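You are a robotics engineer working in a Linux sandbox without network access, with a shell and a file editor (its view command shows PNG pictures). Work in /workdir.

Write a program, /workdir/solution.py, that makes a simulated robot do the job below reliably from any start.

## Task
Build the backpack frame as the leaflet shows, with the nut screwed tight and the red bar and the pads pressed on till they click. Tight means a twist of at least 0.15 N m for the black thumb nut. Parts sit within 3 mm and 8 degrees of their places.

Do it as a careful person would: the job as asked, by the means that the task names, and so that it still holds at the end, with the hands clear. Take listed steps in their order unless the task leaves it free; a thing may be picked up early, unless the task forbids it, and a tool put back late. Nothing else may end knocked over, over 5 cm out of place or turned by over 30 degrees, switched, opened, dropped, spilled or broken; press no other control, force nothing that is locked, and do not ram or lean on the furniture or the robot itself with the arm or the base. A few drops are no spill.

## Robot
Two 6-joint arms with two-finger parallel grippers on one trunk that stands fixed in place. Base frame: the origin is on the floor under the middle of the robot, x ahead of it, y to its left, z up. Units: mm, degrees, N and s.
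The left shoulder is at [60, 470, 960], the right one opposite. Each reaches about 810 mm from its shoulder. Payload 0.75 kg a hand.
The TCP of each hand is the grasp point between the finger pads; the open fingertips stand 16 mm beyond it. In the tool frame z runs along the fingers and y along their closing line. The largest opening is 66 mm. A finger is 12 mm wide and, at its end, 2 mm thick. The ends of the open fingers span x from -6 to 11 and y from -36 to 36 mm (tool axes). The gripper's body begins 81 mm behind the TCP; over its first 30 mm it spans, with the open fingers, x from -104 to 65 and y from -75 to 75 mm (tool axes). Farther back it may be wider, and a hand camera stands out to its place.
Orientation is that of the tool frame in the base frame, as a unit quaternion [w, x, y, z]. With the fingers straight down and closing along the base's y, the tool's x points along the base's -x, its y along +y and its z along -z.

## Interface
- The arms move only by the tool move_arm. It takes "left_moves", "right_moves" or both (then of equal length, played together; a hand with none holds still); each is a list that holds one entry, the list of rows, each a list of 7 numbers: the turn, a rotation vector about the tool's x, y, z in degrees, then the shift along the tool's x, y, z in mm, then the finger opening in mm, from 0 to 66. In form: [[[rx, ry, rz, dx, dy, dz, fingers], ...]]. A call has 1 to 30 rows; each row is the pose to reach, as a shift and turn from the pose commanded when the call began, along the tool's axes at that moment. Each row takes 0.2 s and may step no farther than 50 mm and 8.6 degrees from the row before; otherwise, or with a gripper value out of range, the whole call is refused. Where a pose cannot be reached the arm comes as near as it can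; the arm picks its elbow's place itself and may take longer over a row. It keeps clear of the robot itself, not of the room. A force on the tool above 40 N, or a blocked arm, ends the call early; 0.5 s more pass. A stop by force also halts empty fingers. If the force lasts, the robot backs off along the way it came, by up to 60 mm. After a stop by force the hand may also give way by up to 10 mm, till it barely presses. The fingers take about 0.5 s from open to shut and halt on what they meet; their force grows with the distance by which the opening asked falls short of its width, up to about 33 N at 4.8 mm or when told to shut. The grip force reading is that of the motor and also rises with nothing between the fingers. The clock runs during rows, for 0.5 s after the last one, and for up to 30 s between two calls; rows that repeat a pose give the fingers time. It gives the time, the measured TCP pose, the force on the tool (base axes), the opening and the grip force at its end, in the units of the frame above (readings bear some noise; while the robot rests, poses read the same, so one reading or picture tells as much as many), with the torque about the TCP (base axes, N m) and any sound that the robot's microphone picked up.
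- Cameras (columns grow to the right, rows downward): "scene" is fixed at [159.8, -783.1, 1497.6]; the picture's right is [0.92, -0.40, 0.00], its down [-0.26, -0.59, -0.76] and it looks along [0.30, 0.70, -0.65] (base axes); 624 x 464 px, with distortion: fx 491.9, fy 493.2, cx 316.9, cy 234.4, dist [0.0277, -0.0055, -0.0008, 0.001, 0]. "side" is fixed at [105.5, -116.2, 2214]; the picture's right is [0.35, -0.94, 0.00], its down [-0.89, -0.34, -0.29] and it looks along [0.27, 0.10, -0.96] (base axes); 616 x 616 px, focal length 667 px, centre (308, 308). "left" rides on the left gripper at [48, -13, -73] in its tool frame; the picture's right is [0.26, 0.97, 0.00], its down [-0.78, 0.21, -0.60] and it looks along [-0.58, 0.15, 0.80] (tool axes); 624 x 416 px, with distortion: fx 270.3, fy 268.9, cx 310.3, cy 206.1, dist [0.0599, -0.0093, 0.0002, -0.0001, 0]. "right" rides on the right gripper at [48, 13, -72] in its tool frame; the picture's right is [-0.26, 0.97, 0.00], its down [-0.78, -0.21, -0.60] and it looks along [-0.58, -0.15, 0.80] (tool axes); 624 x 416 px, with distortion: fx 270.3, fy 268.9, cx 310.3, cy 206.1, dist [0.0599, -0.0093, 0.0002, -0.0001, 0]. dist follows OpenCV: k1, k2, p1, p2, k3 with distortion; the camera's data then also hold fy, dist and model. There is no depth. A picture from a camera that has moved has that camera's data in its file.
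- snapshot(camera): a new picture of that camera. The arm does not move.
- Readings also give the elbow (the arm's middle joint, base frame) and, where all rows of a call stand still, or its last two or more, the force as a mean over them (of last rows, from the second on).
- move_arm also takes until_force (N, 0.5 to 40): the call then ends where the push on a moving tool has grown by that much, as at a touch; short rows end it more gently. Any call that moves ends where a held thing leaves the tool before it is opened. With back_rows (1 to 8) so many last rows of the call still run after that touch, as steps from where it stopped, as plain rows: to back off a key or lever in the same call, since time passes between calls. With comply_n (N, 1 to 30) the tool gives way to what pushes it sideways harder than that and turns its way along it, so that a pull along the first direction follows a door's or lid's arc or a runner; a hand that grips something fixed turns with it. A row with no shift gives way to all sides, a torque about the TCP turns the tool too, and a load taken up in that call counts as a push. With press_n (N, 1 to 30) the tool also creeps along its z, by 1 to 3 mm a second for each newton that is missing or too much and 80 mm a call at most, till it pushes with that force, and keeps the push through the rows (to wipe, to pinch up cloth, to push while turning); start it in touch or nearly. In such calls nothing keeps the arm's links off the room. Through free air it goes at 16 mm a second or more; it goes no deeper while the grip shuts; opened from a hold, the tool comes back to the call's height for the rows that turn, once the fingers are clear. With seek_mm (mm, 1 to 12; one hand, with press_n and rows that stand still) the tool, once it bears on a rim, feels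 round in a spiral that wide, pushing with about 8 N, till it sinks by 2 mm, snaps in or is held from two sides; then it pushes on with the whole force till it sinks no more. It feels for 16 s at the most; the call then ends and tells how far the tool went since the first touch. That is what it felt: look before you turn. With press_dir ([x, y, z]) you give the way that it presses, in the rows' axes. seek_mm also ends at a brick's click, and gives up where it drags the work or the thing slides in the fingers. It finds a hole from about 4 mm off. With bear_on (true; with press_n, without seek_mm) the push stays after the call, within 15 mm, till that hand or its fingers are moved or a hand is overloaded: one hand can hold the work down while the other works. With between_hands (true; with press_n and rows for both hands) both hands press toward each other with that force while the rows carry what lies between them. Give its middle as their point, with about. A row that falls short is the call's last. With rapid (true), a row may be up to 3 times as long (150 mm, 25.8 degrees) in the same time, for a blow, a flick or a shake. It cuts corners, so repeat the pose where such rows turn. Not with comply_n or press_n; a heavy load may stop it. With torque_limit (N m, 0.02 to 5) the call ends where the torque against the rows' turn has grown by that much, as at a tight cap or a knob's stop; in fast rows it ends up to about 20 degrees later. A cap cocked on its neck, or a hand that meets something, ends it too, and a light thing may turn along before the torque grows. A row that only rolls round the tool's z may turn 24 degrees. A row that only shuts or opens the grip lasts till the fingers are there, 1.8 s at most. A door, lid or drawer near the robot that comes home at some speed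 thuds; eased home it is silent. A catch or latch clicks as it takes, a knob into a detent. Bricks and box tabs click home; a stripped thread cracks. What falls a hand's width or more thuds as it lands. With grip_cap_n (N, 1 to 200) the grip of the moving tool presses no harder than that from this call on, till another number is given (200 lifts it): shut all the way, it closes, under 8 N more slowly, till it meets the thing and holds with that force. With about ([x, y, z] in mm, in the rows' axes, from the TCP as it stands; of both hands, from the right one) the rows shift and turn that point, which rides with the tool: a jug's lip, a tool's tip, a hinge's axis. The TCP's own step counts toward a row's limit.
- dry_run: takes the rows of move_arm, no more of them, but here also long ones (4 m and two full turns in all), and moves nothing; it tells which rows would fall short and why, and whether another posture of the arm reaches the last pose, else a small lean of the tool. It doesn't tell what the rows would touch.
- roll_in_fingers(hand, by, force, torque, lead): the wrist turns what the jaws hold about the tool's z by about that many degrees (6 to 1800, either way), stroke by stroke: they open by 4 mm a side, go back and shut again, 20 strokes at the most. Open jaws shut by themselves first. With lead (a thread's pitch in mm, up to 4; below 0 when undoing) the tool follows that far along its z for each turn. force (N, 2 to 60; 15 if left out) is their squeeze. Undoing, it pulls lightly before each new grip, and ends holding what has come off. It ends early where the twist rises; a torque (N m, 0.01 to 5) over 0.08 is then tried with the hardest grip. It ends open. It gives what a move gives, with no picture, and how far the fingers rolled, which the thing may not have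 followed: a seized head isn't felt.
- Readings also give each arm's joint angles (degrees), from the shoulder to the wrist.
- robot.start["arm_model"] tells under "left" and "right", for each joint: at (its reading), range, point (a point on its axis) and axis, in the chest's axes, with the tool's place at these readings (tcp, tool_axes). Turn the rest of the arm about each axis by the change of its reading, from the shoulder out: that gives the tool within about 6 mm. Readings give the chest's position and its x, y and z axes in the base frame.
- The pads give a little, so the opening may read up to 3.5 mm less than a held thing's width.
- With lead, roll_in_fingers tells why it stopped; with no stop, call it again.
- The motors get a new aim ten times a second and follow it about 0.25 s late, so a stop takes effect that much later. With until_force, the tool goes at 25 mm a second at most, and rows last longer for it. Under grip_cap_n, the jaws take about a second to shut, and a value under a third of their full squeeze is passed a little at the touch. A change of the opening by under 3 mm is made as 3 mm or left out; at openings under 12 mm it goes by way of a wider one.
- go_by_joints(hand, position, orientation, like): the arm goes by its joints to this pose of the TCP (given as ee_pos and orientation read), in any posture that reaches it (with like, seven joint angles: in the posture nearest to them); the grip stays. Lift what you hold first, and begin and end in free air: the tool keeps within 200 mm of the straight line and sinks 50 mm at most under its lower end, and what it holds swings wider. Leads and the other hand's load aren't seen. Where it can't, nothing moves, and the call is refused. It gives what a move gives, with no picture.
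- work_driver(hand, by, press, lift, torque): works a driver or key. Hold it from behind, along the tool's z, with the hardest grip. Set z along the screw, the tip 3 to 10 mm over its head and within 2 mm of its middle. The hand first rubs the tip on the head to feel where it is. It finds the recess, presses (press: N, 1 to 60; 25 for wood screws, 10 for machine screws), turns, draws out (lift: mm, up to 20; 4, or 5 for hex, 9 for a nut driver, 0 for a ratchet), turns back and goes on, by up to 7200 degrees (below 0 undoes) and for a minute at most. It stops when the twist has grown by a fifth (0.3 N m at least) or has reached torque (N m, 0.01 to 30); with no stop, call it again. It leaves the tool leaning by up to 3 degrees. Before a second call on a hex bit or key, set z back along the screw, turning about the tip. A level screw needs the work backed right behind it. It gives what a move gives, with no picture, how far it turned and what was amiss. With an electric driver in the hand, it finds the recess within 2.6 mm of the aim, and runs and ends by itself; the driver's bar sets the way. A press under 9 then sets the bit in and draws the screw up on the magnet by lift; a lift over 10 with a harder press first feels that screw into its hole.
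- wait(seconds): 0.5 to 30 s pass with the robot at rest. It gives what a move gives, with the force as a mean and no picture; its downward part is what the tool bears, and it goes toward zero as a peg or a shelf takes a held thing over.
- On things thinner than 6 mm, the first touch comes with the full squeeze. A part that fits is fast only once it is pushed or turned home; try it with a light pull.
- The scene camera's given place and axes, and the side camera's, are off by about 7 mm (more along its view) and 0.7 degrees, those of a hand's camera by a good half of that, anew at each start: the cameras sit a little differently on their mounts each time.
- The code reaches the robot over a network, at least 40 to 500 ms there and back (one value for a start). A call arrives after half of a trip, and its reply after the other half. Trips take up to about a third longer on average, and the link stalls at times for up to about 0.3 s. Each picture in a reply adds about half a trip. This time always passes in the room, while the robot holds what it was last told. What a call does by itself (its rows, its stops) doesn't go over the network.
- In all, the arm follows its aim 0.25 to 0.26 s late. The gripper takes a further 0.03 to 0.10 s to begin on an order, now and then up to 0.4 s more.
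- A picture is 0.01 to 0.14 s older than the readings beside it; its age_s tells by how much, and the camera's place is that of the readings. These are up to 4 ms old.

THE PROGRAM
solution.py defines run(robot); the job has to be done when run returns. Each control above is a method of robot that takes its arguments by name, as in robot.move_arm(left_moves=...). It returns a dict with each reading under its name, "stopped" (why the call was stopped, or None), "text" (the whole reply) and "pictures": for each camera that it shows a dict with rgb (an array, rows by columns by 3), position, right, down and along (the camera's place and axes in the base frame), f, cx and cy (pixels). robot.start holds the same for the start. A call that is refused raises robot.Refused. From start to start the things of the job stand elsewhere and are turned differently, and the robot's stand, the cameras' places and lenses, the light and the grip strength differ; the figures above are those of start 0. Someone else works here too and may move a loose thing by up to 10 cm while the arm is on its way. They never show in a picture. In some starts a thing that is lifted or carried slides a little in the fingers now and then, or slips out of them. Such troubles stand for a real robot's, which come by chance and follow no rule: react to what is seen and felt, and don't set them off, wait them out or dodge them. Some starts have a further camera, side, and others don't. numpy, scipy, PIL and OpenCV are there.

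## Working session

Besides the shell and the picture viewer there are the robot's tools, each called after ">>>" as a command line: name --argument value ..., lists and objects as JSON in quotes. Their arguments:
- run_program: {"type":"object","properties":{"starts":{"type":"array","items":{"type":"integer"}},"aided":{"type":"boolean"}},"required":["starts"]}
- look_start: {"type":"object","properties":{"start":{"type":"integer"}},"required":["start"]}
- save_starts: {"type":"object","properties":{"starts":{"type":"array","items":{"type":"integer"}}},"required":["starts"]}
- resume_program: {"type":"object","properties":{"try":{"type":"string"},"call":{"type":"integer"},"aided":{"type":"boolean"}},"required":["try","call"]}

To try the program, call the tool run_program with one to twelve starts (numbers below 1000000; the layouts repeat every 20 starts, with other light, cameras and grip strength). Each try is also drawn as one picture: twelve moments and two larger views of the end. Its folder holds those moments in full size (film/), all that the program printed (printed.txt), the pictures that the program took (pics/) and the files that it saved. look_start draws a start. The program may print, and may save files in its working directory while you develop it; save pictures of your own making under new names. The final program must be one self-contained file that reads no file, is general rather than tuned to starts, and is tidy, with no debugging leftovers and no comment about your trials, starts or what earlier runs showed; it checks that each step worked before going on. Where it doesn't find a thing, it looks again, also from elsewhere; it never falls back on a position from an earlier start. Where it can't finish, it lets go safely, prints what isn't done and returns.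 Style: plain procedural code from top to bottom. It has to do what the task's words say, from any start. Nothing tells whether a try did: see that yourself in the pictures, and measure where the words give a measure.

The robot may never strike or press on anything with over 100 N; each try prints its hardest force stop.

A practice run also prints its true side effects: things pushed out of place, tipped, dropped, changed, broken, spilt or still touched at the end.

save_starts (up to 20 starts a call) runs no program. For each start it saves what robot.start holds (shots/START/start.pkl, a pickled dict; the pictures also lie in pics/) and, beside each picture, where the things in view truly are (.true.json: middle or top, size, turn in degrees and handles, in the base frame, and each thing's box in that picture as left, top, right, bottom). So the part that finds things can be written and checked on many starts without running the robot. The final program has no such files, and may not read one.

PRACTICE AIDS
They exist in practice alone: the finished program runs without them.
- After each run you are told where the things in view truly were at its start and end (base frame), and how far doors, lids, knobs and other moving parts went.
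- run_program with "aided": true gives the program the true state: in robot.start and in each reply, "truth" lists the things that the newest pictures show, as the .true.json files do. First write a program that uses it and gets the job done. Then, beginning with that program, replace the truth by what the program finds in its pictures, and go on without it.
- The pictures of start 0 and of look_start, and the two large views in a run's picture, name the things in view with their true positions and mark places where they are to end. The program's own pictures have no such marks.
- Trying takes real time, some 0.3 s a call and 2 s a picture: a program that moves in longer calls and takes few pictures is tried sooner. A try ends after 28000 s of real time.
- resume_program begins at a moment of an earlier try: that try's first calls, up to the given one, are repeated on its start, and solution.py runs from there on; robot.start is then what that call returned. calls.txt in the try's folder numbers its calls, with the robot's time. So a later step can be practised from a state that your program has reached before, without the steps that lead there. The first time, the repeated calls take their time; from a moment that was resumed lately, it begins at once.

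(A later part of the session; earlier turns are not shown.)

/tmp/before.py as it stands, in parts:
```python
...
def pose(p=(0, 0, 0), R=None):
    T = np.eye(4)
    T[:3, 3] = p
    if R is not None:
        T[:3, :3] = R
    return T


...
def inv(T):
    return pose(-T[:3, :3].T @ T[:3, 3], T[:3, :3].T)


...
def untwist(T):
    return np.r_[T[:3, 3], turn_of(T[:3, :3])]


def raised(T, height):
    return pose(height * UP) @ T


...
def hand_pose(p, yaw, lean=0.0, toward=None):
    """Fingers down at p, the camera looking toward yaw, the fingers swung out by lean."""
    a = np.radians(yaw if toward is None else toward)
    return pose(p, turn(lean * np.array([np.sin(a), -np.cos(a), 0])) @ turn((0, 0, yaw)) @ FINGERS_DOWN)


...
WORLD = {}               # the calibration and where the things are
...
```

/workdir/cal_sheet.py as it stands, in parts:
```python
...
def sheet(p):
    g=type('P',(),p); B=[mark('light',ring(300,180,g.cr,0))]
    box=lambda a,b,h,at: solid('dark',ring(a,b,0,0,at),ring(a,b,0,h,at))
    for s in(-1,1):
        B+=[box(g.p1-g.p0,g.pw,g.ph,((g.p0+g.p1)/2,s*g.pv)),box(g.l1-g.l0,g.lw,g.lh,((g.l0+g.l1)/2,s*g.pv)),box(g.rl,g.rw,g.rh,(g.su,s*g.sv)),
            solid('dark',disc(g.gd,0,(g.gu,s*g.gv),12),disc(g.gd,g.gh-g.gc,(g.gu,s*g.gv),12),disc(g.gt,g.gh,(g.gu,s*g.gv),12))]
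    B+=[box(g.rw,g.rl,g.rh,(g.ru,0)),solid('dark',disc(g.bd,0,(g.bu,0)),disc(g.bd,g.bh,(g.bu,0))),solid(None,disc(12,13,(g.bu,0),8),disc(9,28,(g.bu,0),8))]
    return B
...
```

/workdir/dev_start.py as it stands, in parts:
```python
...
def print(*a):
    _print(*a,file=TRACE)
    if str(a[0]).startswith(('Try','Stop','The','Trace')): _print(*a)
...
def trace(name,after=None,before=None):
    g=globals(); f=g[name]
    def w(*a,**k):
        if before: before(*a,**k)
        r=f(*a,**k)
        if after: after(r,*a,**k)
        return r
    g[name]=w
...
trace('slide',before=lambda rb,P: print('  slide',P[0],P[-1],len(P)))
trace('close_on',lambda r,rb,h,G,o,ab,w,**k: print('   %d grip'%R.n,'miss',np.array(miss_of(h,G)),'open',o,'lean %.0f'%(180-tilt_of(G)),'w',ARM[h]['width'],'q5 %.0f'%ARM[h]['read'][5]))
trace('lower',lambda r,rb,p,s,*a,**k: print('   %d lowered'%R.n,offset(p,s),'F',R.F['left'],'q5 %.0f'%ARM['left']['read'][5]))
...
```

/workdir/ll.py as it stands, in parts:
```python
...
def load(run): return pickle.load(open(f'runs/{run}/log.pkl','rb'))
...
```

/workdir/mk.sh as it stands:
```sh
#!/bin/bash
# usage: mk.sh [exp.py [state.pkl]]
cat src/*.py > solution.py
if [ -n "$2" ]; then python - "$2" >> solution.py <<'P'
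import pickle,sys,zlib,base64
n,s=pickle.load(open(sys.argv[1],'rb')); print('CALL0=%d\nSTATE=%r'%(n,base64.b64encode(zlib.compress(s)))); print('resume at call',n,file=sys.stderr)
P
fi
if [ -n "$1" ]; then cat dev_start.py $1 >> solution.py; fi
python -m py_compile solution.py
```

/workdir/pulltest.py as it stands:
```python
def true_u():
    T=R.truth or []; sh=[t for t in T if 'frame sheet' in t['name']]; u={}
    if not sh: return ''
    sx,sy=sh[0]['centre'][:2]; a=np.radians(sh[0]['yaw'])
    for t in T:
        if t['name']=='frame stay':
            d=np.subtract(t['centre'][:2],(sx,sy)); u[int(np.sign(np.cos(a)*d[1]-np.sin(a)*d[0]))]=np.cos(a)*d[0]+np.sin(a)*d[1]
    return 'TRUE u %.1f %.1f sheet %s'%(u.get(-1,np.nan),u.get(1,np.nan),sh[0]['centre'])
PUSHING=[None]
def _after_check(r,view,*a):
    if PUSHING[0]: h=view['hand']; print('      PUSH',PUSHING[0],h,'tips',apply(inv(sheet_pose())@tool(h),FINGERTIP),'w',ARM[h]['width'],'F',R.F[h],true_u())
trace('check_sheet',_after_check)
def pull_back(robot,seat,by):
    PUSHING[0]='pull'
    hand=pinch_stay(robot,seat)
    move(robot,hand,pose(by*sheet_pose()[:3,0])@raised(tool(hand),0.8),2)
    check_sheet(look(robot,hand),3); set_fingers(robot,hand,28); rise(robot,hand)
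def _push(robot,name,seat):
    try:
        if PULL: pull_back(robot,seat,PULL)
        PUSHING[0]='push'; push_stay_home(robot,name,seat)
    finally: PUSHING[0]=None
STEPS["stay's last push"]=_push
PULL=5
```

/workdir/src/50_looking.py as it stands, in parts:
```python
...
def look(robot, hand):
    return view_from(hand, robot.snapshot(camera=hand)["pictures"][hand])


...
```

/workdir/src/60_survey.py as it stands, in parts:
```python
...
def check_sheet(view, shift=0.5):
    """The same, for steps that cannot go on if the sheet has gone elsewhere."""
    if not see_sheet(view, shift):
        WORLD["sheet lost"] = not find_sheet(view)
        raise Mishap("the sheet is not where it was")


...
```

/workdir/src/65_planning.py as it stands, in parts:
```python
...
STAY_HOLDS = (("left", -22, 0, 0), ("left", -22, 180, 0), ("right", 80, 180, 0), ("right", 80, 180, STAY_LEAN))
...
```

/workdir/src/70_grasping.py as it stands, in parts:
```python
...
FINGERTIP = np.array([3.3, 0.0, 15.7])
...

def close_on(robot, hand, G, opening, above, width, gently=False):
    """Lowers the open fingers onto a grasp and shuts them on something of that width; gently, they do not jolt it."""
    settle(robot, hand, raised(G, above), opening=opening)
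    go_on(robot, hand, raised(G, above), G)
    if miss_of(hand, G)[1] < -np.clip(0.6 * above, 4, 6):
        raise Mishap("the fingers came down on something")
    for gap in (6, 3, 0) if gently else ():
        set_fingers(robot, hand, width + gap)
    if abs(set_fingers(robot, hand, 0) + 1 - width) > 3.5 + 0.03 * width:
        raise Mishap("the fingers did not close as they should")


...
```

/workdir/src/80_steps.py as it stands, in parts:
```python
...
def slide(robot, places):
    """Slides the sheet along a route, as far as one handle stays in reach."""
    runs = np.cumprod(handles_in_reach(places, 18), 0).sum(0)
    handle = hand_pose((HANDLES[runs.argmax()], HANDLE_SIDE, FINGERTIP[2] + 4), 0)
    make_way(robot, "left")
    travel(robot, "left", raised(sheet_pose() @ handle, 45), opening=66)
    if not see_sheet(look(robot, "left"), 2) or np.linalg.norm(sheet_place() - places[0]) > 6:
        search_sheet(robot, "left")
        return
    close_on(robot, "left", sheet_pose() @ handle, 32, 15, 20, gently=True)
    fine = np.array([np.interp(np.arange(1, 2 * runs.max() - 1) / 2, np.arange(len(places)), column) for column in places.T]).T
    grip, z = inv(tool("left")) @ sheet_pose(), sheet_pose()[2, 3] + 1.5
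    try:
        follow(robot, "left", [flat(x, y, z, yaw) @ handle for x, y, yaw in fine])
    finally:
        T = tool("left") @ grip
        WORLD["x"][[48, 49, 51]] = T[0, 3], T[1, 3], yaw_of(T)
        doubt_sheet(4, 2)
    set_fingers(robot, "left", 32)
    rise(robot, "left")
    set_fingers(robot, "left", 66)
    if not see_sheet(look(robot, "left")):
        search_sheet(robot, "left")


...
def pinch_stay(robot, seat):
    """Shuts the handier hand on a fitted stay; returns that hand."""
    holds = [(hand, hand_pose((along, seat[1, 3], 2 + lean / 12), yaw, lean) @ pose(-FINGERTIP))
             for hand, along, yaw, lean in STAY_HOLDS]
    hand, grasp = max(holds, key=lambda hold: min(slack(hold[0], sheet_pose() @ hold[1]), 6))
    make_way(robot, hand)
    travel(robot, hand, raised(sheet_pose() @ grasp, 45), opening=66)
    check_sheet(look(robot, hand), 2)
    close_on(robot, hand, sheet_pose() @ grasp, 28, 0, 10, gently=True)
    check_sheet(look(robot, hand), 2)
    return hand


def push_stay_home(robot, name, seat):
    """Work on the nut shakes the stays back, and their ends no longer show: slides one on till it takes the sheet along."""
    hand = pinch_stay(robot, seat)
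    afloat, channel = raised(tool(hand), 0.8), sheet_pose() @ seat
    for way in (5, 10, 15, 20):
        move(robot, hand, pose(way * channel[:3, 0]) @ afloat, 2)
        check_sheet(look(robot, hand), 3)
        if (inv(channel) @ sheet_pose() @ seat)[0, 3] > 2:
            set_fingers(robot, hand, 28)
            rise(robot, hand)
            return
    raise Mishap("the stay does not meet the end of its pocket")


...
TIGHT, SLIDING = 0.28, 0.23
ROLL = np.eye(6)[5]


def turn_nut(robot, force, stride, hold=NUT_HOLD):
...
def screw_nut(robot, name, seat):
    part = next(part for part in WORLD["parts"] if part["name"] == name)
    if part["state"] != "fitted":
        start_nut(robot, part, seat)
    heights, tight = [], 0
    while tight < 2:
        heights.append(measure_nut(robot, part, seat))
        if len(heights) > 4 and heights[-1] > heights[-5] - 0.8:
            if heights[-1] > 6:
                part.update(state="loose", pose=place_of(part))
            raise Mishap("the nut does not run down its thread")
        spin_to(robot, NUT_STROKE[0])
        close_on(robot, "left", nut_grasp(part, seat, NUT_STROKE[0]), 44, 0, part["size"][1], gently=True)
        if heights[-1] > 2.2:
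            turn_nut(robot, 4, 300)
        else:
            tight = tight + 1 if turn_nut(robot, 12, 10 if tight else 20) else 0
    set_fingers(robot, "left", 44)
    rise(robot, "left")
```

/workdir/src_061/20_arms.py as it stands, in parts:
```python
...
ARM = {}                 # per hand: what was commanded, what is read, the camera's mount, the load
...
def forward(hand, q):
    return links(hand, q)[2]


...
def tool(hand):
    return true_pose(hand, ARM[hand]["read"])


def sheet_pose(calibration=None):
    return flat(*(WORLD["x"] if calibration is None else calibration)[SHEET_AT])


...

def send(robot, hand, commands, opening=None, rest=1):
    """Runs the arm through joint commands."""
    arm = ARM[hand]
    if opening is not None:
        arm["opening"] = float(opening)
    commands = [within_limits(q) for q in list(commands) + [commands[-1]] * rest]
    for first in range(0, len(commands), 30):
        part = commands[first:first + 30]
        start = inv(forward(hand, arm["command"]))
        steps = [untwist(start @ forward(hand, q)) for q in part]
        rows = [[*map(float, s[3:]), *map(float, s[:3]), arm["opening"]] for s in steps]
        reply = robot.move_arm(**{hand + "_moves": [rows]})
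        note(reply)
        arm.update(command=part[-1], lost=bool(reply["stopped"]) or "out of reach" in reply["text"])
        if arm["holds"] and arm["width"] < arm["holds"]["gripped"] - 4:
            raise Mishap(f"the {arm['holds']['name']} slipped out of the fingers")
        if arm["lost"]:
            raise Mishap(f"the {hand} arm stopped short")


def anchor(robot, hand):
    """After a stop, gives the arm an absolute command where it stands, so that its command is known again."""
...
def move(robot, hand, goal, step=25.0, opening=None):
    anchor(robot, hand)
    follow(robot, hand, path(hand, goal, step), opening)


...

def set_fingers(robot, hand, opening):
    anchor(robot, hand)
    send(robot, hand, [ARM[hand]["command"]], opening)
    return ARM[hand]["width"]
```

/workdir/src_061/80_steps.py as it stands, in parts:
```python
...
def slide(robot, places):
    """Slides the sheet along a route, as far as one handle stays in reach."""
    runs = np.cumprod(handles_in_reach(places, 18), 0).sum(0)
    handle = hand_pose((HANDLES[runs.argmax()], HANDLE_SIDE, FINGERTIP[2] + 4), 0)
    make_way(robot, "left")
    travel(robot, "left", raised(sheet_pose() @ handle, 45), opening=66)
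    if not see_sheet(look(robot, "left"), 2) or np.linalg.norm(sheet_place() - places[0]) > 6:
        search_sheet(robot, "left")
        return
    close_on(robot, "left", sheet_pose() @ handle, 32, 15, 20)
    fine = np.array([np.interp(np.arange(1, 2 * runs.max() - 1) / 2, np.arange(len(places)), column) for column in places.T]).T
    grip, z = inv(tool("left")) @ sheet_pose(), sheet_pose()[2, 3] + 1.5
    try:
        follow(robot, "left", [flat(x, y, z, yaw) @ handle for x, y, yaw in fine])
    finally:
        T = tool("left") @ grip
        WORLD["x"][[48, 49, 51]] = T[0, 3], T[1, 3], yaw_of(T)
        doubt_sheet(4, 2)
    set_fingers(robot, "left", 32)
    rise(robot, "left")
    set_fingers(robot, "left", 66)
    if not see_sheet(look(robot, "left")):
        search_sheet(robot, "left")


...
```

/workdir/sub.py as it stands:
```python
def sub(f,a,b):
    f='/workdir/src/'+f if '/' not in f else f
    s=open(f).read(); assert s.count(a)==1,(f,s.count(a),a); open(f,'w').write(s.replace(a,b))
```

View /workdir/runs/067_start254/film.png

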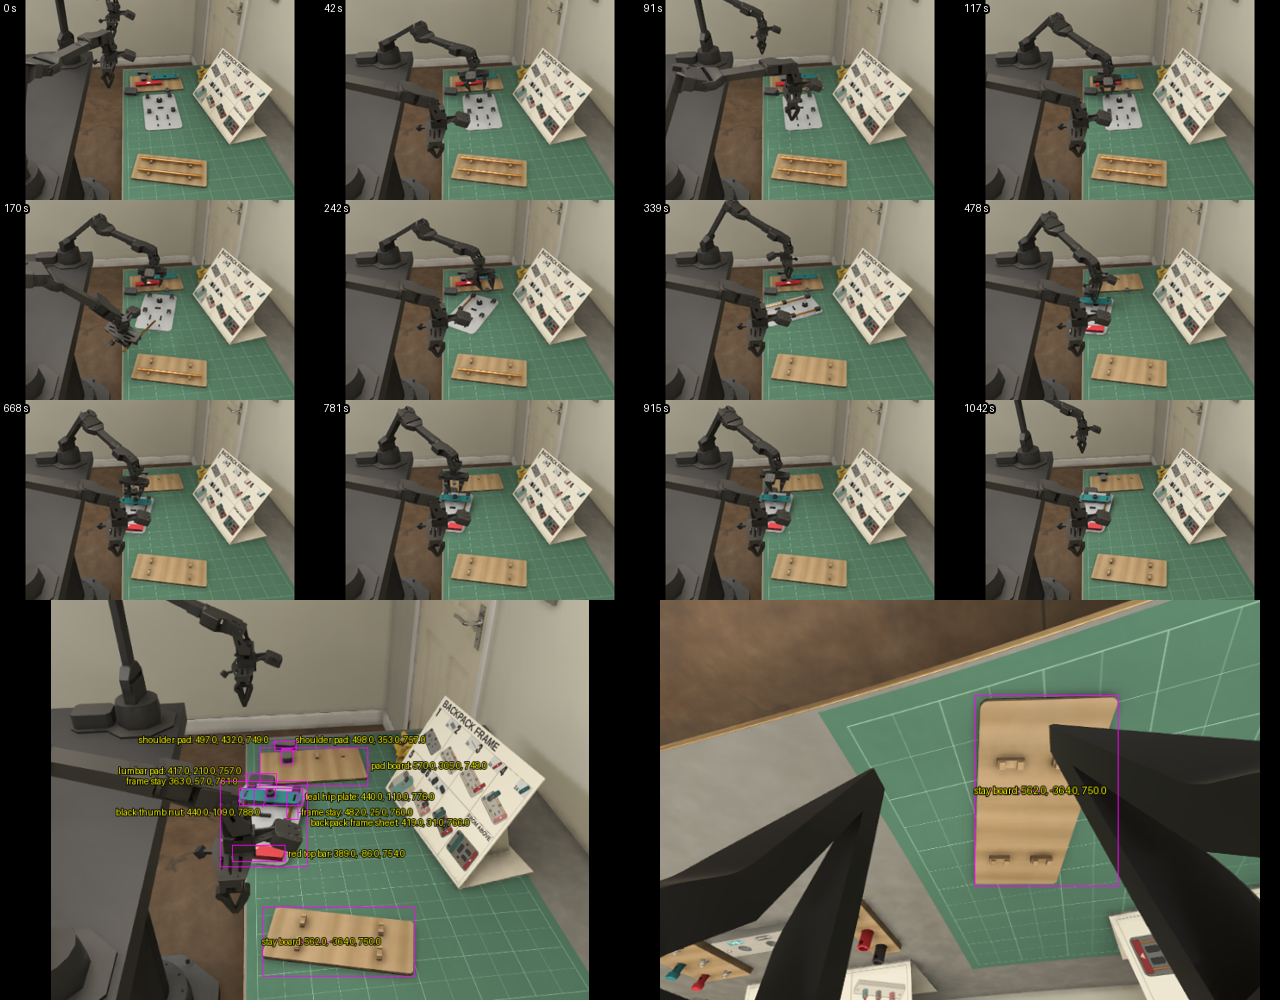

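```bash
cd /workdir && for r in runs/067_*; do echo "== $r"; grep "PUSH" $r/trace.txt | awk '{$1="";print}' | sed 's/ \+/ /g; s/\[ /[/g' | sed 's/ w [0-9.]* F \[[^]]*\]//; s/ sheet.*//' | python -c "
import sys,re
out=[]
for l in sys.stdin:
    m=re.match(r' (pull|push) (\w+) tips \[(\S+) (\S+) (\S+)\] TRUE u (\S+) (\S+)',l)
    if not m: print(l); continue
    k,h,u,v,z,a,b=m.groups(); z=float(z)
    if z>30: out.append('\n  %s %s:'%(k,h[0]))
    else: out.append(' (u%s z%.1f | %s %s)'%(u,z,a,b))
print(''.join(out)[1:])
"; done
```

```text
== runs/067_start243
  pull l: (u-20.2 z0.7 | -11.4 -11.6) (u-16.1 z1.8 | -7.2 -11.6)
  push l: (u-21.1 z0.4 | -7.8 -11.6) (u-26.0 z0.4 | -12.8 -11.6) (u-26.0 z0.5 | -12.0 -12.1) (u-26.2 z2.1 | -12.5 -11.3)
  pull r: (u80.5 z0.9 | -12.5 -12.1) (u82.9 z2.9 | -11.5 -10.2)
  push r: (u79.4 z0.6 | -10.9 -9.1) (u76.8 z0.7 | -11.5 -11.8) (u76.8 z0.6 | -12.5 -12.1)
== runs/067_start244
  pull l: (u-23.3 z0.1 | -11.6 -11.6) (u-18.4 z2.2 | -5.7 -11.6)
  push l: (u-23.2 z-0.0 | -5.6 -10.6) (u-28.9 z0.2 | -11.6 -10.6) (u-28.9 z0.8 | -11.5 -10.6)
  pull r: (u79.1 z0.4 | -12.5 -10.6) (u82.7 z0.4 | -12.5 -6.5)
  push r: (u79.5 z0.4 | -12.6 -6.6) (u77.3 z2.6 | -11.6 -8.7)
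== runs/067_start245
  pull l: (u-21.7 z1.2 | -11.1 -11.9) (u-17.8 z1.6 | -7.1 -11.9)
  push l: (u-23.6 z1.9 | -7.1 -11.9) (u-27.7 z3.6 | -11.1 -11.9) (u-28.1 z2.3 | -13.1 -11.9)
  pull l: (u-21.2 z0.4 | -12.1 -11.9) (u-17.9 z2.0 | -12.1 -7.9)
  push l: (u-22.1 z0.5 | -12.1 -7.9) (u-25.9 z1.0 | -12.1 -11.9) (u-25.9 z2.5 | -12.2 -11.9)
== runs/067_start246
  pull l: (u-22.4 z0.3 | -12.2 -11.2) (u-17.1 z0.3 | -6.6 -11.2)
  push l: (u-22.5 z0.5 | -7.2 -11.2) (u-27.2 z1.2 | -11.6 -11.2) (u-28.2 z1.3 | -13.0 -11.2) (u-28.2 z1.1 | -11.3 -10.9)
  pull r: (u77.5 z2.5 | -11.7 -11.9) (u82.4 z2.6 | -11.1 -6.4)
  push r: (u78.6 z3.5 | -11.9 -6.9) (u75.1 z3.5 | -11.9 -10.5) (u73.1 z4.3 | -12.1 -11.5)
== runs/067_start247
  pull l: (u-22.2 z0.4 | -11.4 -11.6) (u-16.7 z2.2 | -6.6 -11.6)
  push l: (u-21.9 z0.3 | -5.4 -11.4) (u-25.1 z0.4 | -8.0 -11.4) (u-27.9 z0.3 | -12.2 -11.4)
  pull r: (u81.1 z0.4 | -11.4 -11.4) (u85.1 z1.9 | -11.4 -6.5)
  push r: (u80.8 z0.3 | -11.4 -6.3) (u76.6 z0.4 | -11.4 -10.4) (u75.9 z1.1 | -11.4 -13.3)
== runs/067_start248
  pull l: (u-24.4 z0.3 | -11.7 -12.1) (u-20.6 z2.2 | -8.4 -12.1)
  push l: (u-22.1 z0.4 | -7.5 -11.3) (u-25.9 z2.2 | -12.0 -12.1) (u-26.0 z2.3 | -10.9 -11.8)
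  pull r: (u77.8 z2.6 | -11.5 -12.4) (u83.3 z3.2 | -11.5 -7.4)
  push r: (u78.8 z2.9 | -11.5 -6.6) (u77.8 z2.8 | -11.5 -7.9) (u73.2 z2.5 | -12.5 -11.9)
== runs/067_start251
  pull l: (u-23.1 z1.3 | -12.5 -11.2) (u-18.5 z1.7 | -8.2 -11.2)
  push l: (u-23.1 z1.0 | -7.2 -11.2) (u-27.8 z2.1 | -12.5 -11.2) (u-28.0 z2.2 | -11.2 -12.3)
  pull l: (u-22.6 z0.4 | -12.2 -12.3) (u-17.9 z0.7 | -12.2 -7.0)
  push l: (u-21.3 z0.3 | -12.2 -8.0) (u-25.7 z1.5 | -12.4 -12.6) (u-26.0 z2.1 | -11.2 -13.1)
== runs/067_start254

== runs/067_start255
  pull l: (u-20.1 z1.1 | -12.4 -12.3) (u-15.5 z2.1 | -7.9 -12.3)
  push l: (u-21.4 z0.1 | -8.2 -12.0) (u-25.8 z0.4 | -12.4 -12.0) (u-25.9 z2.3 | -12.4 -11.5)
  pull r: (u78.8 z4.3 | -12.4 -11.5) (u82.5 z4.3 | -12.4 -7.9)
  push r: (u77.8 z4.4 | -12.4 -7.9) (u75.7 z5.5 | -12.4 -10.6) (u74.1 z4.5 | -11.6 -12.0)
== runs/067_start256
  pull l: (u-22.1 z0.4 | -10.7 -10.4) (u-17.9 z0.8 | -6.3 -10.4)
  push l: (u-22.9 z-0.0 | -6.3 -9.9) (u-26.4 z1.5 | -9.4 -9.9) (u-28.9 z0.5 | -12.5 -11.2) (u-29.0 z0.2 | -12.3 -11.0)
  pull r: (u80.3 z0.4 | -12.3 -11.0) (u83.9 z2.6 | -12.3 -7.0)
  push r: (u80.2 z0.1 | -12.3 -6.5) (u76.8 z2.1 | -12.3 -10.1) (u75.2 z0.1 | -12.3 -12.8)
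== runs/067_start258
  pull l: (u-22.1 z0.5 | -10.7 -12.5) (u-16.4 z1.4 | -5.8 -12.5)
  push l: (u-20.6 z0.4 | -5.8 -12.5) (u-24.2 z0.5 | -8.9 -12.5) (u-26.5 z0.6 | -11.6 -11.7)
  pull l: (u-22.3 z0.5 | -12.0 -10.8) (u-18.0 z0.4 | -12.5 -7.2)
  push r: (u77.7 z3.0 | -12.3 -9.6) (u75.0 z3.3 | -12.3 -11.9) (u74.8 z2.7 | -12.5 -11.7)
== runs/067_start262
  pull l: (u-23.6 z0.0 | -10.7 -12.7) (u-19.2 z0.3 | -8.2 -11.6)
  push l: (u-22.4 z0.2 | -8.2 -11.6) (u-26.4 z2.0 | -11.8 -11.6) (u-26.9 z1.6 | -12.4 -12.1) (u-27.0 z1.2 | -11.3 -12.4)
  pull r: (u80.7 z0.5 | -12.4 -11.8) (u85.3 z1.1 | -12.4 -6.8)
  push r: (u79.9 z0.3 | -12.4 -7.7) (u76.6 z0.3 | -12.4 -11.3) (u75.5 z0.5 | -11.5 -11.8)
```

```bash
cd /workdir && python - <<'P'
from sub import sub
sub('70_grasping.py','''def close_on(robot, hand, G, opening, above, width, gently=False):
    """Lowers the open fingers onto a grasp and shuts them on something of that width; gently, they do not jolt it."""
''','''def close_on(robot, hand, G, opening, above, width, via=()):
    """Lowers the open fingers onto a grasp and shuts them on something of that width."""
''')
sub('70_grasping.py','''    for gap in (6, 3, 0) if gently else ():
        set_fingers(robot, hand, width + gap)
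    if abs(set_fingers(robot, hand, 0) + 1 - width)''','''    if abs(set_fingers(robot, hand, 0, via) + 1 - width)''')
sub('20_arms.py','''def send(robot, hand, commands, opening=None, rest=1):
    """Runs the arm through joint commands."""''','''def send(robot, hand, commands, opening=None, rest=1, via=()):
    """Runs the arm through joint commands; in the first rows the fingers pass through the openings via."""''')
sub('20_arms.py','''    for first in range(0, len(commands), 30):
        part = commands[first:first + 30]
        start = inv(forward(hand, arm["command"]))
        steps = [untwist(start @ forward(hand, q)) for q in part]
        rows = [[*map(float, s[3:]), *map(float, s[:3]), arm["opening"]] for s in steps]
''','''    openings = [*via] + [arm["opening"]] * len(commands)
    for first in range(0, len(commands), 30):
        part = commands[first:first + 30]
        start = inv(forward(hand, arm["command"]))
        steps = [untwist(start @ forward(hand, q)) for q in part]
        rows = [[*map(float, (*s[3:], *s[:3], gap))] for s, gap in zip(steps, openings[first:])]
''')
sub('20_arms.py','''def set_fingers(robot, hand, opening):
    anchor(robot, hand)
    send(robot, hand, [ARM[hand]["command"]], opening)
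''','''def set_fingers(robot, hand, opening, via=()):
    anchor(robot, hand)
    send(robot, hand, [ARM[hand]["command"]] * (len(via) + 1), opening, via=via)
''')
sub('80_steps.py','''32, 15, 20, gently=True)''','''32, 15, 20)''')
sub('80_steps.py','''28, 0, 10, gently=True)''','''28, 0, 10)''')
sub('80_steps.py','''part["size"][1], gently=True)''','''part["size"][1], EASING)''')
sub('80_steps.py','''ROLL = np.eye(6)[5]
''','''ROLL = np.eye(6)[5]
EASING = (33, 33, 30, 27, 24, 21)     # openings on the way to a grip that does not jolt the sheet
''')
sub('80_steps.py','''    holds = [(hand, hand_pose((along, seat[1, 3], 2 + lean / 12), yaw, lean) @ pose(-FINGERTIP))
             for hand, along, yaw, lean in STAY_HOLDS]
''','''    holds = [(hand, hand_pose((along, seat[1, 3], 3.5), yaw, lean) @ pose(-FINGERTIP)) for hand, along, yaw, lean in STAY_HOLDS]
''')
sub('80_steps.py','''    afloat, channel = raised(tool(hand), 0.8), sheet_pose() @ seat
    for way in (5, 10, 15, 20):
        move(robot, hand, pose(way * channel[:3, 0]) @ afloat, 2)
        check_sheet(look(robot, hand), 3)
        if (inv(channel) @ sheet_pose() @ seat)[0, 3] > 2:
''','''    afloat, channel = raised(tool(hand), 0.5), sheet_pose() @ seat
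    for way in range(5, 26, 5):
        before = inv(sheet_pose()) @ tool(hand)
        move(robot, hand, pose(way * channel[:3, 0]) @ afloat, 2)
        check_sheet(look(robot, hand), 3)
        slid, taken_along = (before - inv(sheet_pose()) @ tool(hand))[0, 3], (inv(channel) @ sheet_pose() @ seat)[0, 3]
        if slid < 1.2 and taken_along > 2:
''')
s=open('dev_start.py').read()
s=s.replace("trace('close_on',lambda r,rb,h,G,o,ab,w,**k:","trace('close_on',lambda r,rb,h,G,o,ab,w,*a:")
open('dev_start.py','w').write(s)
s=open('pulltest.py').read().replace("28); rise","28); rise").replace("raised(tool(hand),0.8)","raised(tool(hand),0.5)")
open('pulltest.py','w').write(s)
P
awk 'length>130{print FILENAME": "FNR": "length}' src/*.py; diff -r src src_061 | grep -c '^[<>]'; grep -n -B3 -A12 "ARM\[hand\]\[\"command\"\]\] \*" src/20_arms.py | head -30; grep -h "grip miss" runs/067_*/trace.txt | grep "open 28" | awk '{print $0}' | sed 's/.*miss//' | head -50 | cut -c1-60 | column -c 160
```

```text
68
237-
238-def set_fingers(robot, hand, opening, via=()):
239-    anchor(robot, hand)
240:    send(robot, hand, [ARM[hand]["command"]] * (len(via) + 1), opening, via=via)
241-    return ARM[hand]["width"]
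242-bash: column: command not found
```

```bash
cd /workdir && cat > pushes.sh <<'S'
#!/bin/bash
for r in runs/$1_*; do echo "== $r"; grep "PUSH" $r/trace.txt | awk '{$1="";print}' | sed 's/ \+/ /g; s/\[ /[/g' | sed 's/ w [0-9.]* F \[[^]]*\]//; s/ sheet.*//' | python -c "
import sys,re
out=[]
for l in sys.stdin:
    m=re.match(r' (pull|push) (\w+) tips \[(\S+) (\S+) (\S+)\] TRUE u (\S+) (\S+)',l)
    if not m: print(l); continue
    k,h,u,v,z,a,b=m.groups(); z=float(z)
    if z>30: out.append('\n  %s %s:'%(k,h[0]))
    else: out.append(' (u%s z%.1f | %s %s)'%(u,z,a,b))
print(''.join(out)[1:])
"; done
S
chmod +x pushes.sh; ./mk.sh pulltest.py; python - <<'P'
exec(open('dev.py').read())
n,s=pickle.load(open('runs/067_start251/state_job5.pkl','rb')); W,A=pickle.loads(s); WORLD.update(W); ARM.update(A)
class Fake:
    def move_arm(s,**k): print(np.array(k['left_moves'][0]).round(2)[:,5:].tolist()); raise SystemExit
set_fingers(Fake(),'left',0,EASING)
P
```

```text
[[0.0, 33.0], [0.0, 33.0], [0.0, 30.0], [0.0, 27.0], [0.0, 24.0], [0.0, 21.0], [0.0, 0.0], [0.0, 0.0]]
```

>>> run_program --starts '[260,261,269,270,272,273,277,279,274,264,267,275]' --aided true

```text
start 260: the program ran to its end; ended at 964 s after 505 calls; force stops 0; side effects: none; picture: runs/068_start260/film.png
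truly, at the start (base frame, mm): frame stay middle [585.0, -385.0, 761.0], turned 66.0 degrees; frame stay middle [560.0, -440.0, 761.0], turned 66.0 degrees; teal hip plate middle [591.0, 372.0, 758.0], turned -94.0 degrees; red top bar middle [591.0, 287.0, 756.0], turned -94.0 degrees; black thumb nut middle [480.0, 293.0, 754.0], turned 68.0 degrees; shoulder pad middle [460.0, 384.0, 757.0], turned -94.0 degrees; shoulder pad middle [374.0, 395.0, 756.0], turned 106.0 degrees; lumbar pad middle [387.0, 297.0, 759.0], turned -14.0 degrees; pad board middle [528.0, 331.0, 748.0], turned -94.0 degrees; backpack frame sheet middle [520.0, 30.0, 755.0], turned -90.0 degrees
truly, at the end (base frame, mm): frame stay middle [453.0, 39.0, 749.0], turned 178.0 degrees; frame stay middle [576.0, 33.0, 749.0], turned 177.0 degrees; teal hip plate middle [517.0, 106.0, 759.0], turned -93.0 degrees; red top bar middle [508.0, -98.0, 752.0], turned -93.0 degrees; black thumb nut middle [517.0, 106.0, 768.0], turned -151.0 degrees; shoulder pad middle [538.0, -39.0, 753.0], turned -93.0 degrees; shoulder pad middle [484.0, -36.0, 753.0], turned 87.0 degrees; lumbar pad middle [514.0, 42.0, 755.0], turned 87.0 degrees; pad board middle [530.0, 335.0, 748.0], turned -93.0 degrees; stay board middle [572.0, -414.0, 750.0], turned -114.0 degrees; backpack frame sheet middle [513.0, 24.0, 755.0], turned -93.0 degrees; teal cord lock barrel middle [660.0, -695.0, 764.0], turned -90.0 degrees
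Trying again: the shoulder pad did not click
The frame is built.

start 261: the program ran to its end; ended at 1122 s after 538 calls; force stops 0; side effects: none; picture: runs/068_start261/film.png
truly, at the start (base frame, mm): frame stay middle [492.0, -385.0, 761.0], turned 98.0 degrees; frame stay middle [500.0, -445.0, 761.0], turned 98.0 degrees; teal hip plate middle [580.0, 350.0, 758.0], turned -90.0 degrees; red top bar middle [585.0, 265.0, 756.0], turned -90.0 degrees; black thumb nut middle [387.0, 148.0, 746.0], turned -114.0 degrees; shoulder pad middle [448.0, 353.0, 757.0], turned -90.0 degrees; shoulder pad middle [382.0, 424.0, 749.0], turned -1.0 degrees; lumbar pad middle [363.0, 218.0, 758.0], turned 67.0 degrees; pad board middle [520.0, 305.0, 748.0], turned -90.0 degrees; backpack frame sheet middle [520.0, 30.0, 755.0], turned -90.0 degrees
truly, at the end (base frame, mm): frame stay middle [453.0, 39.0, 749.0], turned 178.0 degrees; frame stay middle [576.0, 36.0, 749.0], turned 178.0 degrees; teal hip plate middle [516.0, 108.0, 759.0], turned -93.0 degrees; red top bar middle [510.0, -96.0, 752.0], turned -92.0 degrees; black thumb nut middle [517.0, 108.0, 768.0], turned 29.0 degrees; shoulder pad middle [539.0, -37.0, 753.0], turned 88.0 degrees; shoulder pad middle [485.0, -36.0, 753.0], turned 89.0 degrees; lumbar pad middle [515.0, 44.0, 755.0], turned 88.0 degrees; stay board middle [496.0, -416.0, 750.0], turned -82.0 degrees; pad board middle [520.0, 305.0, 748.0], turned -90.0 degrees; backpack frame sheet middle [514.0, 26.0, 755.0], turned -92.0 degrees; teal cord lock barrel middle [660.0, -695.0, 764.0], turned -90.0 degrees
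The frame is built.

start 269: the program ran to its end; ended at 956 s after 498 calls; force stops 0; side effects: none; picture: runs/068_start269/film.png
truly, at the start (base frame, mm): frame stay middle [505.0, -336.0, 761.0], turned 101.0 degrees; frame stay middle [516.0, -395.0, 761.0], turned 101.0 degrees; teal hip plate middle [532.0, 360.0, 758.0], turned -89.0 degrees; red top bar middle [538.0, 275.0, 756.0], turned -89.0 degrees; black thumb nut middle [440.0, 205.0, 746.0], turned -180.0 degrees; shoulder pad middle [400.0, 361.0, 757.0], turned -89.0 degrees; shoulder pad middle [319.0, 331.0, 757.0], turned 177.0 degrees; lumbar pad middle [318.0, 218.0, 758.0], turned 142.0 degrees; pad board middle [472.0, 314.0, 748.0], turned -89.0 degrees; backpack frame sheet middle [470.0, 30.0, 755.0], turned -90.0 degrees
truly, at the end (base frame, mm): frame stay middle [405.0, 46.0, 749.0], turned 177.0 degrees; frame stay middle [528.0, 39.0, 749.0], turned 176.0 degrees; teal hip plate middle [471.0, 112.0, 759.0], turned -94.0 degrees; red top bar middle [459.0, -91.0, 752.0], turned -93.0 degrees; black thumb nut middle [471.0, 113.0, 768.0], turned 10.0 degrees; shoulder pad middle [436.0, -30.0, 753.0], turned 87.0 degrees; shoulder pad middle [490.0, -33.0, 753.0], turned -94.0 degrees; lumbar pad middle [467.0, 49.0, 755.0], turned -93.0 degrees; pad board middle [472.0, 314.0, 748.0], turned -89.0 degrees; stay board middle [511.0, -366.0, 750.0], turned -79.0 degrees; backpack frame sheet middle [466.0, 31.0, 755.0], turned -93.0 degrees; red cord lock barrel middle [670.0, -695.0, 764.0], turned -90.0 degrees
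The frame is built.

start 270: the program ran to its end; ended at 927 s after 503 calls; force stops 0; side effects: none; picture: runs/068_start270/film.png
truly, at the start (base frame, mm): frame stay middle [501.0, -360.0, 761.0], turned 103.0 degrees; frame stay middle [514.0, -419.0, 761.0], turned 103.0 degrees; teal hip plate middle [530.0, 350.0, 758.0], turned -90.0 degrees; red top bar middle [547.0, 244.0, 756.0], turned 95.0 degrees; black thumb nut middle [413.0, 286.0, 754.0], turned -169.0 degrees; shoulder pad middle [398.0, 353.0, 757.0], turned -90.0 degrees; shoulder pad middle [306.0, 343.0, 755.0], turned 174.0 degrees; lumbar pad middle [330.0, 254.0, 759.0], turned 74.0 degrees; pad board middle [470.0, 305.0, 748.0], turned -90.0 degrees; backpack frame sheet middle [470.0, 30.0, 755.0], turned -90.0 degrees
truly, at the end (base frame, mm): frame stay middle [399.0, 40.0, 749.0], turned 180.0 degrees; frame stay middle [522.0, 39.0, 749.0], turned 179.0 degrees; teal hip plate middle [462.0, 110.0, 759.0], turned -91.0 degrees; red top bar middle [460.0, -94.0, 752.0], turned -90.0 degrees; black thumb nut middle [462.0, 110.0, 768.0], turned -20.0 degrees; shoulder pad middle [433.0, -34.0, 753.0], turned 89.0 degrees; shoulder pad middle [487.0, -35.0, 753.0], turned -91.0 degrees; lumbar pad middle [461.0, 46.0, 755.0], turned 89.0 degrees; stay board middle [508.0, -391.0, 750.0], turned -77.0 degrees; pad board middle [470.0, 305.0, 748.0], turned -90.0 degrees; teal cord lock barrel middle [610.0, -695.0, 764.0], turned -90.0 degrees; backpack frame sheet middle [461.0, 28.0, 755.0], turned -91.0 degrees; red cord lock barrel middle [670.0, -695.0, 764.0], turned -90.0 degrees
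The frame is built.

start 272: the program ran to its end; ended at 1022 s after 560 calls; force stops 0; side effects: none; picture: runs/068_start272/film.png
truly, at the start (base frame, mm): frame stay middle [558.0, -375.0, 761.0], turned 70.0 degrees; frame stay middle [538.0, -431.0, 761.0], turned 70.0 degrees; teal hip plate middle [530.0, 350.0, 758.0], turned -90.0 degrees; red top bar middle [535.0, 265.0, 756.0], turned -90.0 degrees; black thumb nut middle [418.0, 243.0, 754.0], turned 90.0 degrees; shoulder pad middle [404.0, 376.0, 757.0], turned -115.0 degrees; shoulder pad middle [322.0, 179.0, 749.0], turned -42.0 degrees; lumbar pad middle [310.0, 271.0, 758.0], turned 83.0 degrees; pad board middle [470.0, 305.0, 748.0], turned -90.0 degrees; backpack frame sheet middle [470.0, 30.0, 755.0], turned -90.0 degrees
truly, at the end (base frame, mm): frame stay middle [407.0, 42.0, 749.0], turned -179.0 degrees; frame stay middle [530.0, 44.0, 749.0], turned -180.0 degrees; teal hip plate middle [468.0, 113.0, 759.0], turned -90.0 degrees; red top bar middle [471.0, -91.0, 752.0], turned -89.0 degrees; black thumb nut middle [467.0, 113.0, 768.0], turned -120.0 degrees; shoulder pad middle [443.0, -31.0, 753.0], turned -89.0 degrees; shoulder pad middle [497.0, -31.0, 753.0], turned 91.0 degrees; lumbar pad middle [469.0, 49.0, 755.0], turned 91.0 degrees; pad board middle [470.0, 305.0, 748.0], turned -90.0 degrees; stay board middle [548.0, -404.0, 750.0], turned -110.0 degrees; teal cord lock barrel middle [610.0, -695.0, 764.0], turned -90.0 degrees; backpack frame sheet middle [469.0, 31.0, 755.0], turned -89.0 degrees; red cord lock barrel middle [670.0, -695.0, 764.0], turned -90.0 degrees
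Trying again: the plate slipped out of the fingers
Trying again: the plate slipped out of the fingers
Trying again: the plate did not drop over its key
The frame is built.

start 273: the program ran to its end; ended at 1040 s after 569 calls; force stops 0; side effects: none; picture: runs/068_start273/film.png
truly, at the start (base frame, mm): frame stay middle [591.0, -419.0, 761.0], turned 68.0 degrees; frame stay middle [568.0, -475.0, 761.0], turned 68.0 degrees; teal hip plate middle [580.0, 300.0, 758.0], turned -90.0 degrees; red top bar middle [584.0, 185.0, 756.0], turned -73.0 degrees; black thumb nut middle [460.0, 214.0, 754.0], turned -97.0 degrees; shoulder pad middle [448.0, 303.0, 757.0], turned -90.0 degrees; shoulder pad middle [393.0, 350.0, 756.0], turned -73.0 degrees; lumbar pad middle [376.0, 181.0, 759.0], turned -100.0 degrees; pad board middle [520.0, 255.0, 748.0], turned -90.0 degrees; backpack frame sheet middle [520.0, -20.0, 755.0], turned -90.0 degrees
truly, at the end (base frame, mm): frame stay middle [447.0, -9.0, 749.0], turned 178.0 degrees; frame stay middle [570.0, -13.0, 749.0], turned 178.0 degrees; teal hip plate middle [511.0, 59.0, 759.0], turned -92.0 degrees; red top bar middle [504.0, -145.0, 752.0], turned -92.0 degrees; black thumb nut middle [511.0, 59.0, 768.0], turned 2.0 degrees; shoulder pad middle [533.0, -86.0, 753.0], turned 88.0 degrees; shoulder pad middle [479.0, -84.0, 753.0], turned 88.0 degrees; lumbar pad middle [509.0, -5.0, 755.0], turned -92.0 degrees; stay board middle [579.0, -448.0, 750.0], turned -112.0 degrees; pad board middle [520.0, 255.0, 748.0], turned -90.0 degrees; backpack frame sheet middle [508.0, -23.0, 755.0], turned -92.0 degrees
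Trying again: the lumbar pad sits badly in the fingers
The frame is built.

start 277: the program ran to its end; ended at 912 s after 509 calls; force stops 0; side effects: none; picture: runs/068_start277/film.png
truly, at the start (base frame, mm): frame stay middle [546.0, -338.0, 761.0], turned 106.0 degrees; frame stay middle [562.0, -396.0, 761.0], turned 106.0 degrees; teal hip plate middle [586.0, 374.0, 758.0], turned -92.0 degrees; red top bar middle [587.0, 288.0, 756.0], turned -92.0 degrees; black thumb nut middle [548.0, 242.0, 754.0], turned 78.0 degrees; shoulder pad middle [454.0, 382.0, 757.0], turned -92.0 degrees; shoulder pad middle [382.0, 183.0, 749.0], turned -178.0 degrees; lumbar pad middle [374.0, 403.0, 759.0], turned -168.0 degrees; pad board middle [524.0, 331.0, 748.0], turned -92.0 degrees; backpack frame sheet middle [520.0, 30.0, 755.0], turned -90.0 degrees
truly, at the end (base frame, mm): frame stay middle [459.0, 40.0, 749.0], turned -180.0 degrees; frame stay middle [582.0, 39.0, 749.0], turned 179.0 degrees; teal hip plate middle [521.0, 110.0, 759.0], turned -91.0 degrees; red top bar middle [520.0, -95.0, 752.0], turned -90.0 degrees; black thumb nut middle [521.0, 109.0, 768.0], turned -138.0 degrees; shoulder pad middle [493.0, -34.0, 753.0], turned 90.0 degrees; shoulder pad middle [547.0, -35.0, 753.0], turned -90.0 degrees; lumbar pad middle [521.0, 45.0, 755.0], turned -91.0 degrees; pad board middle [526.0, 337.0, 748.0], turned -92.0 degrees; stay board middle [554.0, -368.0, 750.0], turned -74.0 degrees; backpack frame sheet middle [521.0, 27.0, 755.0], turned -90.0 degrees; teal cord lock barrel middle [660.0, -695.0, 764.0], turned -90.0 degrees
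The frame is built.

start 279: the program ran to its end; ended at 1102 s after 518 calls; force stops 0; side effects: none; picture: runs/068_start279/film.png
truly, at the start (base frame, mm): frame stay middle [546.0, -305.0, 761.0], turned 110.0 degrees; frame stay middle [567.0, -361.0, 761.0], turned 110.0 degrees; teal hip plate middle [580.0, 400.0, 758.0], turned -90.0 degrees; red top bar middle [585.0, 315.0, 756.0], turned -90.0 degrees; black thumb nut middle [468.0, 293.0, 754.0], turned 90.0 degrees; shoulder pad middle [448.0, 403.0, 757.0], turned -90.0 degrees; shoulder pad middle [394.0, 484.0, 749.0], turned 12.0 degrees; lumbar pad middle [400.0, 308.0, 759.0], turned 0.0 degrees; pad board middle [520.0, 355.0, 748.0], turned -90.0 degrees; backpack frame sheet middle [520.0, 80.0, 755.0], turned -90.0 degrees; stay board middle [557.0, -334.0, 750.0], turned -70.0 degrees
truly, at the end (base frame, mm): frame stay middle [457.0, 92.0, 749.0], turned 179.0 degrees; frame stay middle [580.0, 88.0, 749.0], turned 178.0 degrees; teal hip plate middle [520.0, 160.0, 759.0], turned -93.0 degrees; red top bar middle [515.0, -43.0, 752.0], turned -92.0 degrees; black thumb nut middle [521.0, 160.0, 768.0], turned -137.0 degrees; shoulder pad middle [544.0, 16.0, 753.0], turned 89.0 degrees; shoulder pad middle [490.0, 17.0, 753.0], turned 89.0 degrees; lumbar pad middle [519.0, 96.0, 755.0], turned 88.0 degrees; pad board middle [520.0, 355.0, 748.0], turned -90.0 degrees; stay board middle [557.0, -334.0, 750.0], turned -69.0 degrees; backpack frame sheet middle [518.0, 78.0, 755.0], turned -92.0 degrees; teal cord lock barrel middle [660.0, -645.0, 764.0], turned -90.0 degrees
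The frame is built.

start 274: the program ran to its end; ended at 1038 s after 567 calls; force stops 0; side effects: none; picture: runs/068_start274/film.png
truly, at the start (base frame, mm): frame stay middle [569.0, -334.0, 761.0], turned 75.0 degrees; frame stay middle [554.0, -393.0, 761.0], turned 75.0 degrees; teal hip plate middle [630.0, 350.0, 758.0], turned -90.0 degrees; red top bar middle [524.0, 283.0, 756.0], turned 92.0 degrees; black thumb nut middle [626.0, 211.0, 752.0], turned 82.0 degrees; shoulder pad middle [498.0, 353.0, 757.0], turned -90.0 degrees; shoulder pad middle [497.0, 432.0, 749.0], turned -15.0 degrees; lumbar pad middle [417.0, 210.0, 757.0], turned -105.0 degrees; pad board middle [570.0, 305.0, 748.0], turned -90.0 degrees; backpack frame sheet middle [570.0, 30.0, 755.0], turned -90.0 degrees
truly, at the end (base frame, mm): frame stay middle [500.0, 35.0, 749.0], turned 179.0 degrees; frame stay middle [624.0, 33.0, 749.0], turned 180.0 degrees; teal hip plate middle [563.0, 104.0, 759.0], turned -91.0 degrees; red top bar middle [561.0, -100.0, 752.0], turned -90.0 degrees; black thumb nut middle [563.0, 104.0, 768.0], turned 145.0 degrees; shoulder pad middle [588.0, -40.0, 753.0], turned 89.0 degrees; shoulder pad middle [534.0, -40.0, 753.0], turned 90.0 degrees; lumbar pad middle [562.0, 40.0, 755.0], turned -90.0 degrees; stay board middle [561.0, -365.0, 750.0], turned -105.0 degrees; pad board middle [570.0, 306.0, 748.0], turned -90.0 degrees; backpack frame sheet middle [562.0, 22.0, 755.0], turned -90.0 degrees
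Trying again: the nut cannot be fitted as it is held
The frame is built.

start 264: the program ran to its end; ended at 1262 s after 618 calls; force stops 0; side effects: none; picture: runs/068_start264/film.png
truly, at the start (base frame, mm): frame stay middle [575.0, -406.0, 761.0], turned 115.0 degrees; frame stay middle [600.0, -460.0, 761.0], turned 115.0 degrees; teal hip plate middle [580.0, 300.0, 758.0], turned -90.0 degrees; red top bar middle [585.0, 215.0, 756.0], turned -90.0 degrees; black thumb nut middle [468.0, 193.0, 754.0], turned 90.0 degrees; shoulder pad middle [449.0, 335.0, 757.0], turned 113.0 degrees; shoulder pad middle [355.0, 360.0, 754.0], turned -53.0 degrees; lumbar pad middle [373.0, 142.0, 756.0], turned -175.0 degrees; pad board middle [520.0, 255.0, 748.0], turned -90.0 degrees; backpack frame sheet middle [520.0, -20.0, 755.0], turned -90.0 degrees
truly, at the end (base frame, mm): frame stay middle [456.0, -8.0, 749.0], turned 178.0 degrees; frame stay middle [580.0, -13.0, 749.0], turned 178.0 degrees; teal hip plate middle [520.0, 60.0, 759.0], turned -93.0 degrees; red top bar middle [513.0, -144.0, 752.0], turned -92.0 degrees; black thumb nut middle [520.0, 60.0, 768.0], turned 173.0 degrees; shoulder pad middle [542.0, -85.0, 753.0], turned -92.0 degrees; shoulder pad middle [488.0, -83.0, 753.0], turned 88.0 degrees; lumbar pad middle [518.0, -4.0, 755.0], turned -92.0 degrees; pad board middle [520.0, 255.0, 748.0], turned -90.0 degrees; stay board middle [588.0, -434.0, 750.0], turned -65.0 degrees
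The frame is built.

start 267: the program ran to its end; ended at 997 s after 519 calls; force stops 0; side effects: none; picture: runs/068_start267/film.png
truly, at the start (base frame, mm): frame stay middle [484.0, -422.0, 761.0], turned 90.0 degrees; frame stay middle [484.0, -482.0, 761.0], turned 90.0 degrees; teal hip plate middle [530.0, 300.0, 758.0], turned -90.0 degrees; red top bar middle [535.0, 215.0, 756.0], turned -90.0 degrees; black thumb nut middle [418.0, 193.0, 754.0], turned 90.0 degrees; shoulder pad middle [398.0, 303.0, 757.0], turned -90.0 degrees; shoulder pad middle [306.0, 375.0, 749.0], turned 45.0 degrees; lumbar pad middle [350.0, 208.0, 759.0], turned 0.0 degrees; pad board middle [470.0, 255.0, 748.0], turned -90.0 degrees; backpack frame sheet middle [470.0, -20.0, 755.0], turned -90.0 degrees
truly, at the end (base frame, mm): frame stay middle [405.0, -13.0, 749.0], turned -179.0 degrees; frame stay middle [529.0, -12.0, 749.0], turned -179.0 degrees; teal hip plate middle [466.0, 59.0, 759.0], turned -90.0 degrees; red top bar middle [469.0, -146.0, 752.0], turned -89.0 degrees; black thumb nut middle [466.0, 58.0, 768.0], turned -175.0 degrees; shoulder pad middle [495.0, -85.0, 753.0], turned 91.0 degrees; shoulder pad middle [441.0, -86.0, 753.0], turned 90.0 degrees; lumbar pad middle [467.0, -6.0, 755.0], turned 91.0 degrees; stay board middle [484.0, -453.0, 750.0], turned -90.0 degrees; pad board middle [470.0, 255.0, 748.0], turned -90.0 degrees; backpack frame sheet middle [467.0, -24.0, 755.0], turned -89.0 degrees
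The frame is built.

start 275: the program ran to its end; ended at 1097 s after 505 calls; force stops 0; side effects: none; picture: runs/068_start275/film.png
truly, at the start (base frame, mm): frame stay middle [551.0, -286.0, 761.0], turned 66.0 degrees; frame stay middle [526.0, -340.0, 761.0], turned 66.0 degrees; teal hip plate middle [588.0, 471.0, 758.0], turned -91.0 degrees; red top bar middle [592.0, 386.0, 756.0], turned -91.0 degrees; black thumb nut middle [507.0, 331.0, 752.0], turned -142.0 degrees; shoulder pad middle [457.0, 475.0, 757.0], turned -91.0 degrees; shoulder pad middle [377.0, 466.0, 757.0], turned 162.0 degrees; lumbar pad middle [407.0, 381.0, 759.0], turned -1.0 degrees; backpack frame sheet middle [520.0, 130.0, 755.0], turned -90.0 degrees; pad board middle [528.0, 427.0, 748.0], turned -91.0 degrees
truly, at the end (base frame, mm): frame stay middle [452.0, 138.0, 749.0], turned -179.0 degrees; frame stay middle [576.0, 139.0, 749.0], turned -180.0 degrees; teal hip plate middle [513.0, 209.0, 759.0], turned -90.0 degrees; red top bar middle [516.0, 5.0, 752.0], turned -89.0 degrees; black thumb nut middle [513.0, 209.0, 768.0], turned 31.0 degrees; shoulder pad middle [488.0, 64.0, 753.0], turned -90.0 degrees; shoulder pad middle [542.0, 65.0, 753.0], turned 91.0 degrees; lumbar pad middle [514.0, 145.0, 755.0], turned 91.0 degrees; pad board middle [528.0, 427.0, 748.0], turned -91.0 degrees; stay board middle [538.0, -314.0, 750.0], turned -115.0 degrees; backpack frame sheet middle [514.0, 127.0, 755.0], turned -89.0 degrees; teal cord lock barrel middle [660.0, -595.0, 764.0], turned -90.0 degrees; red cord lock barrel middle [720.0, -595.0, 764.0], turned -90.0 degrees; barrel block middle [720.0, -595.0, 746.0], turned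 -90.0 degrees
The frame is built.
```

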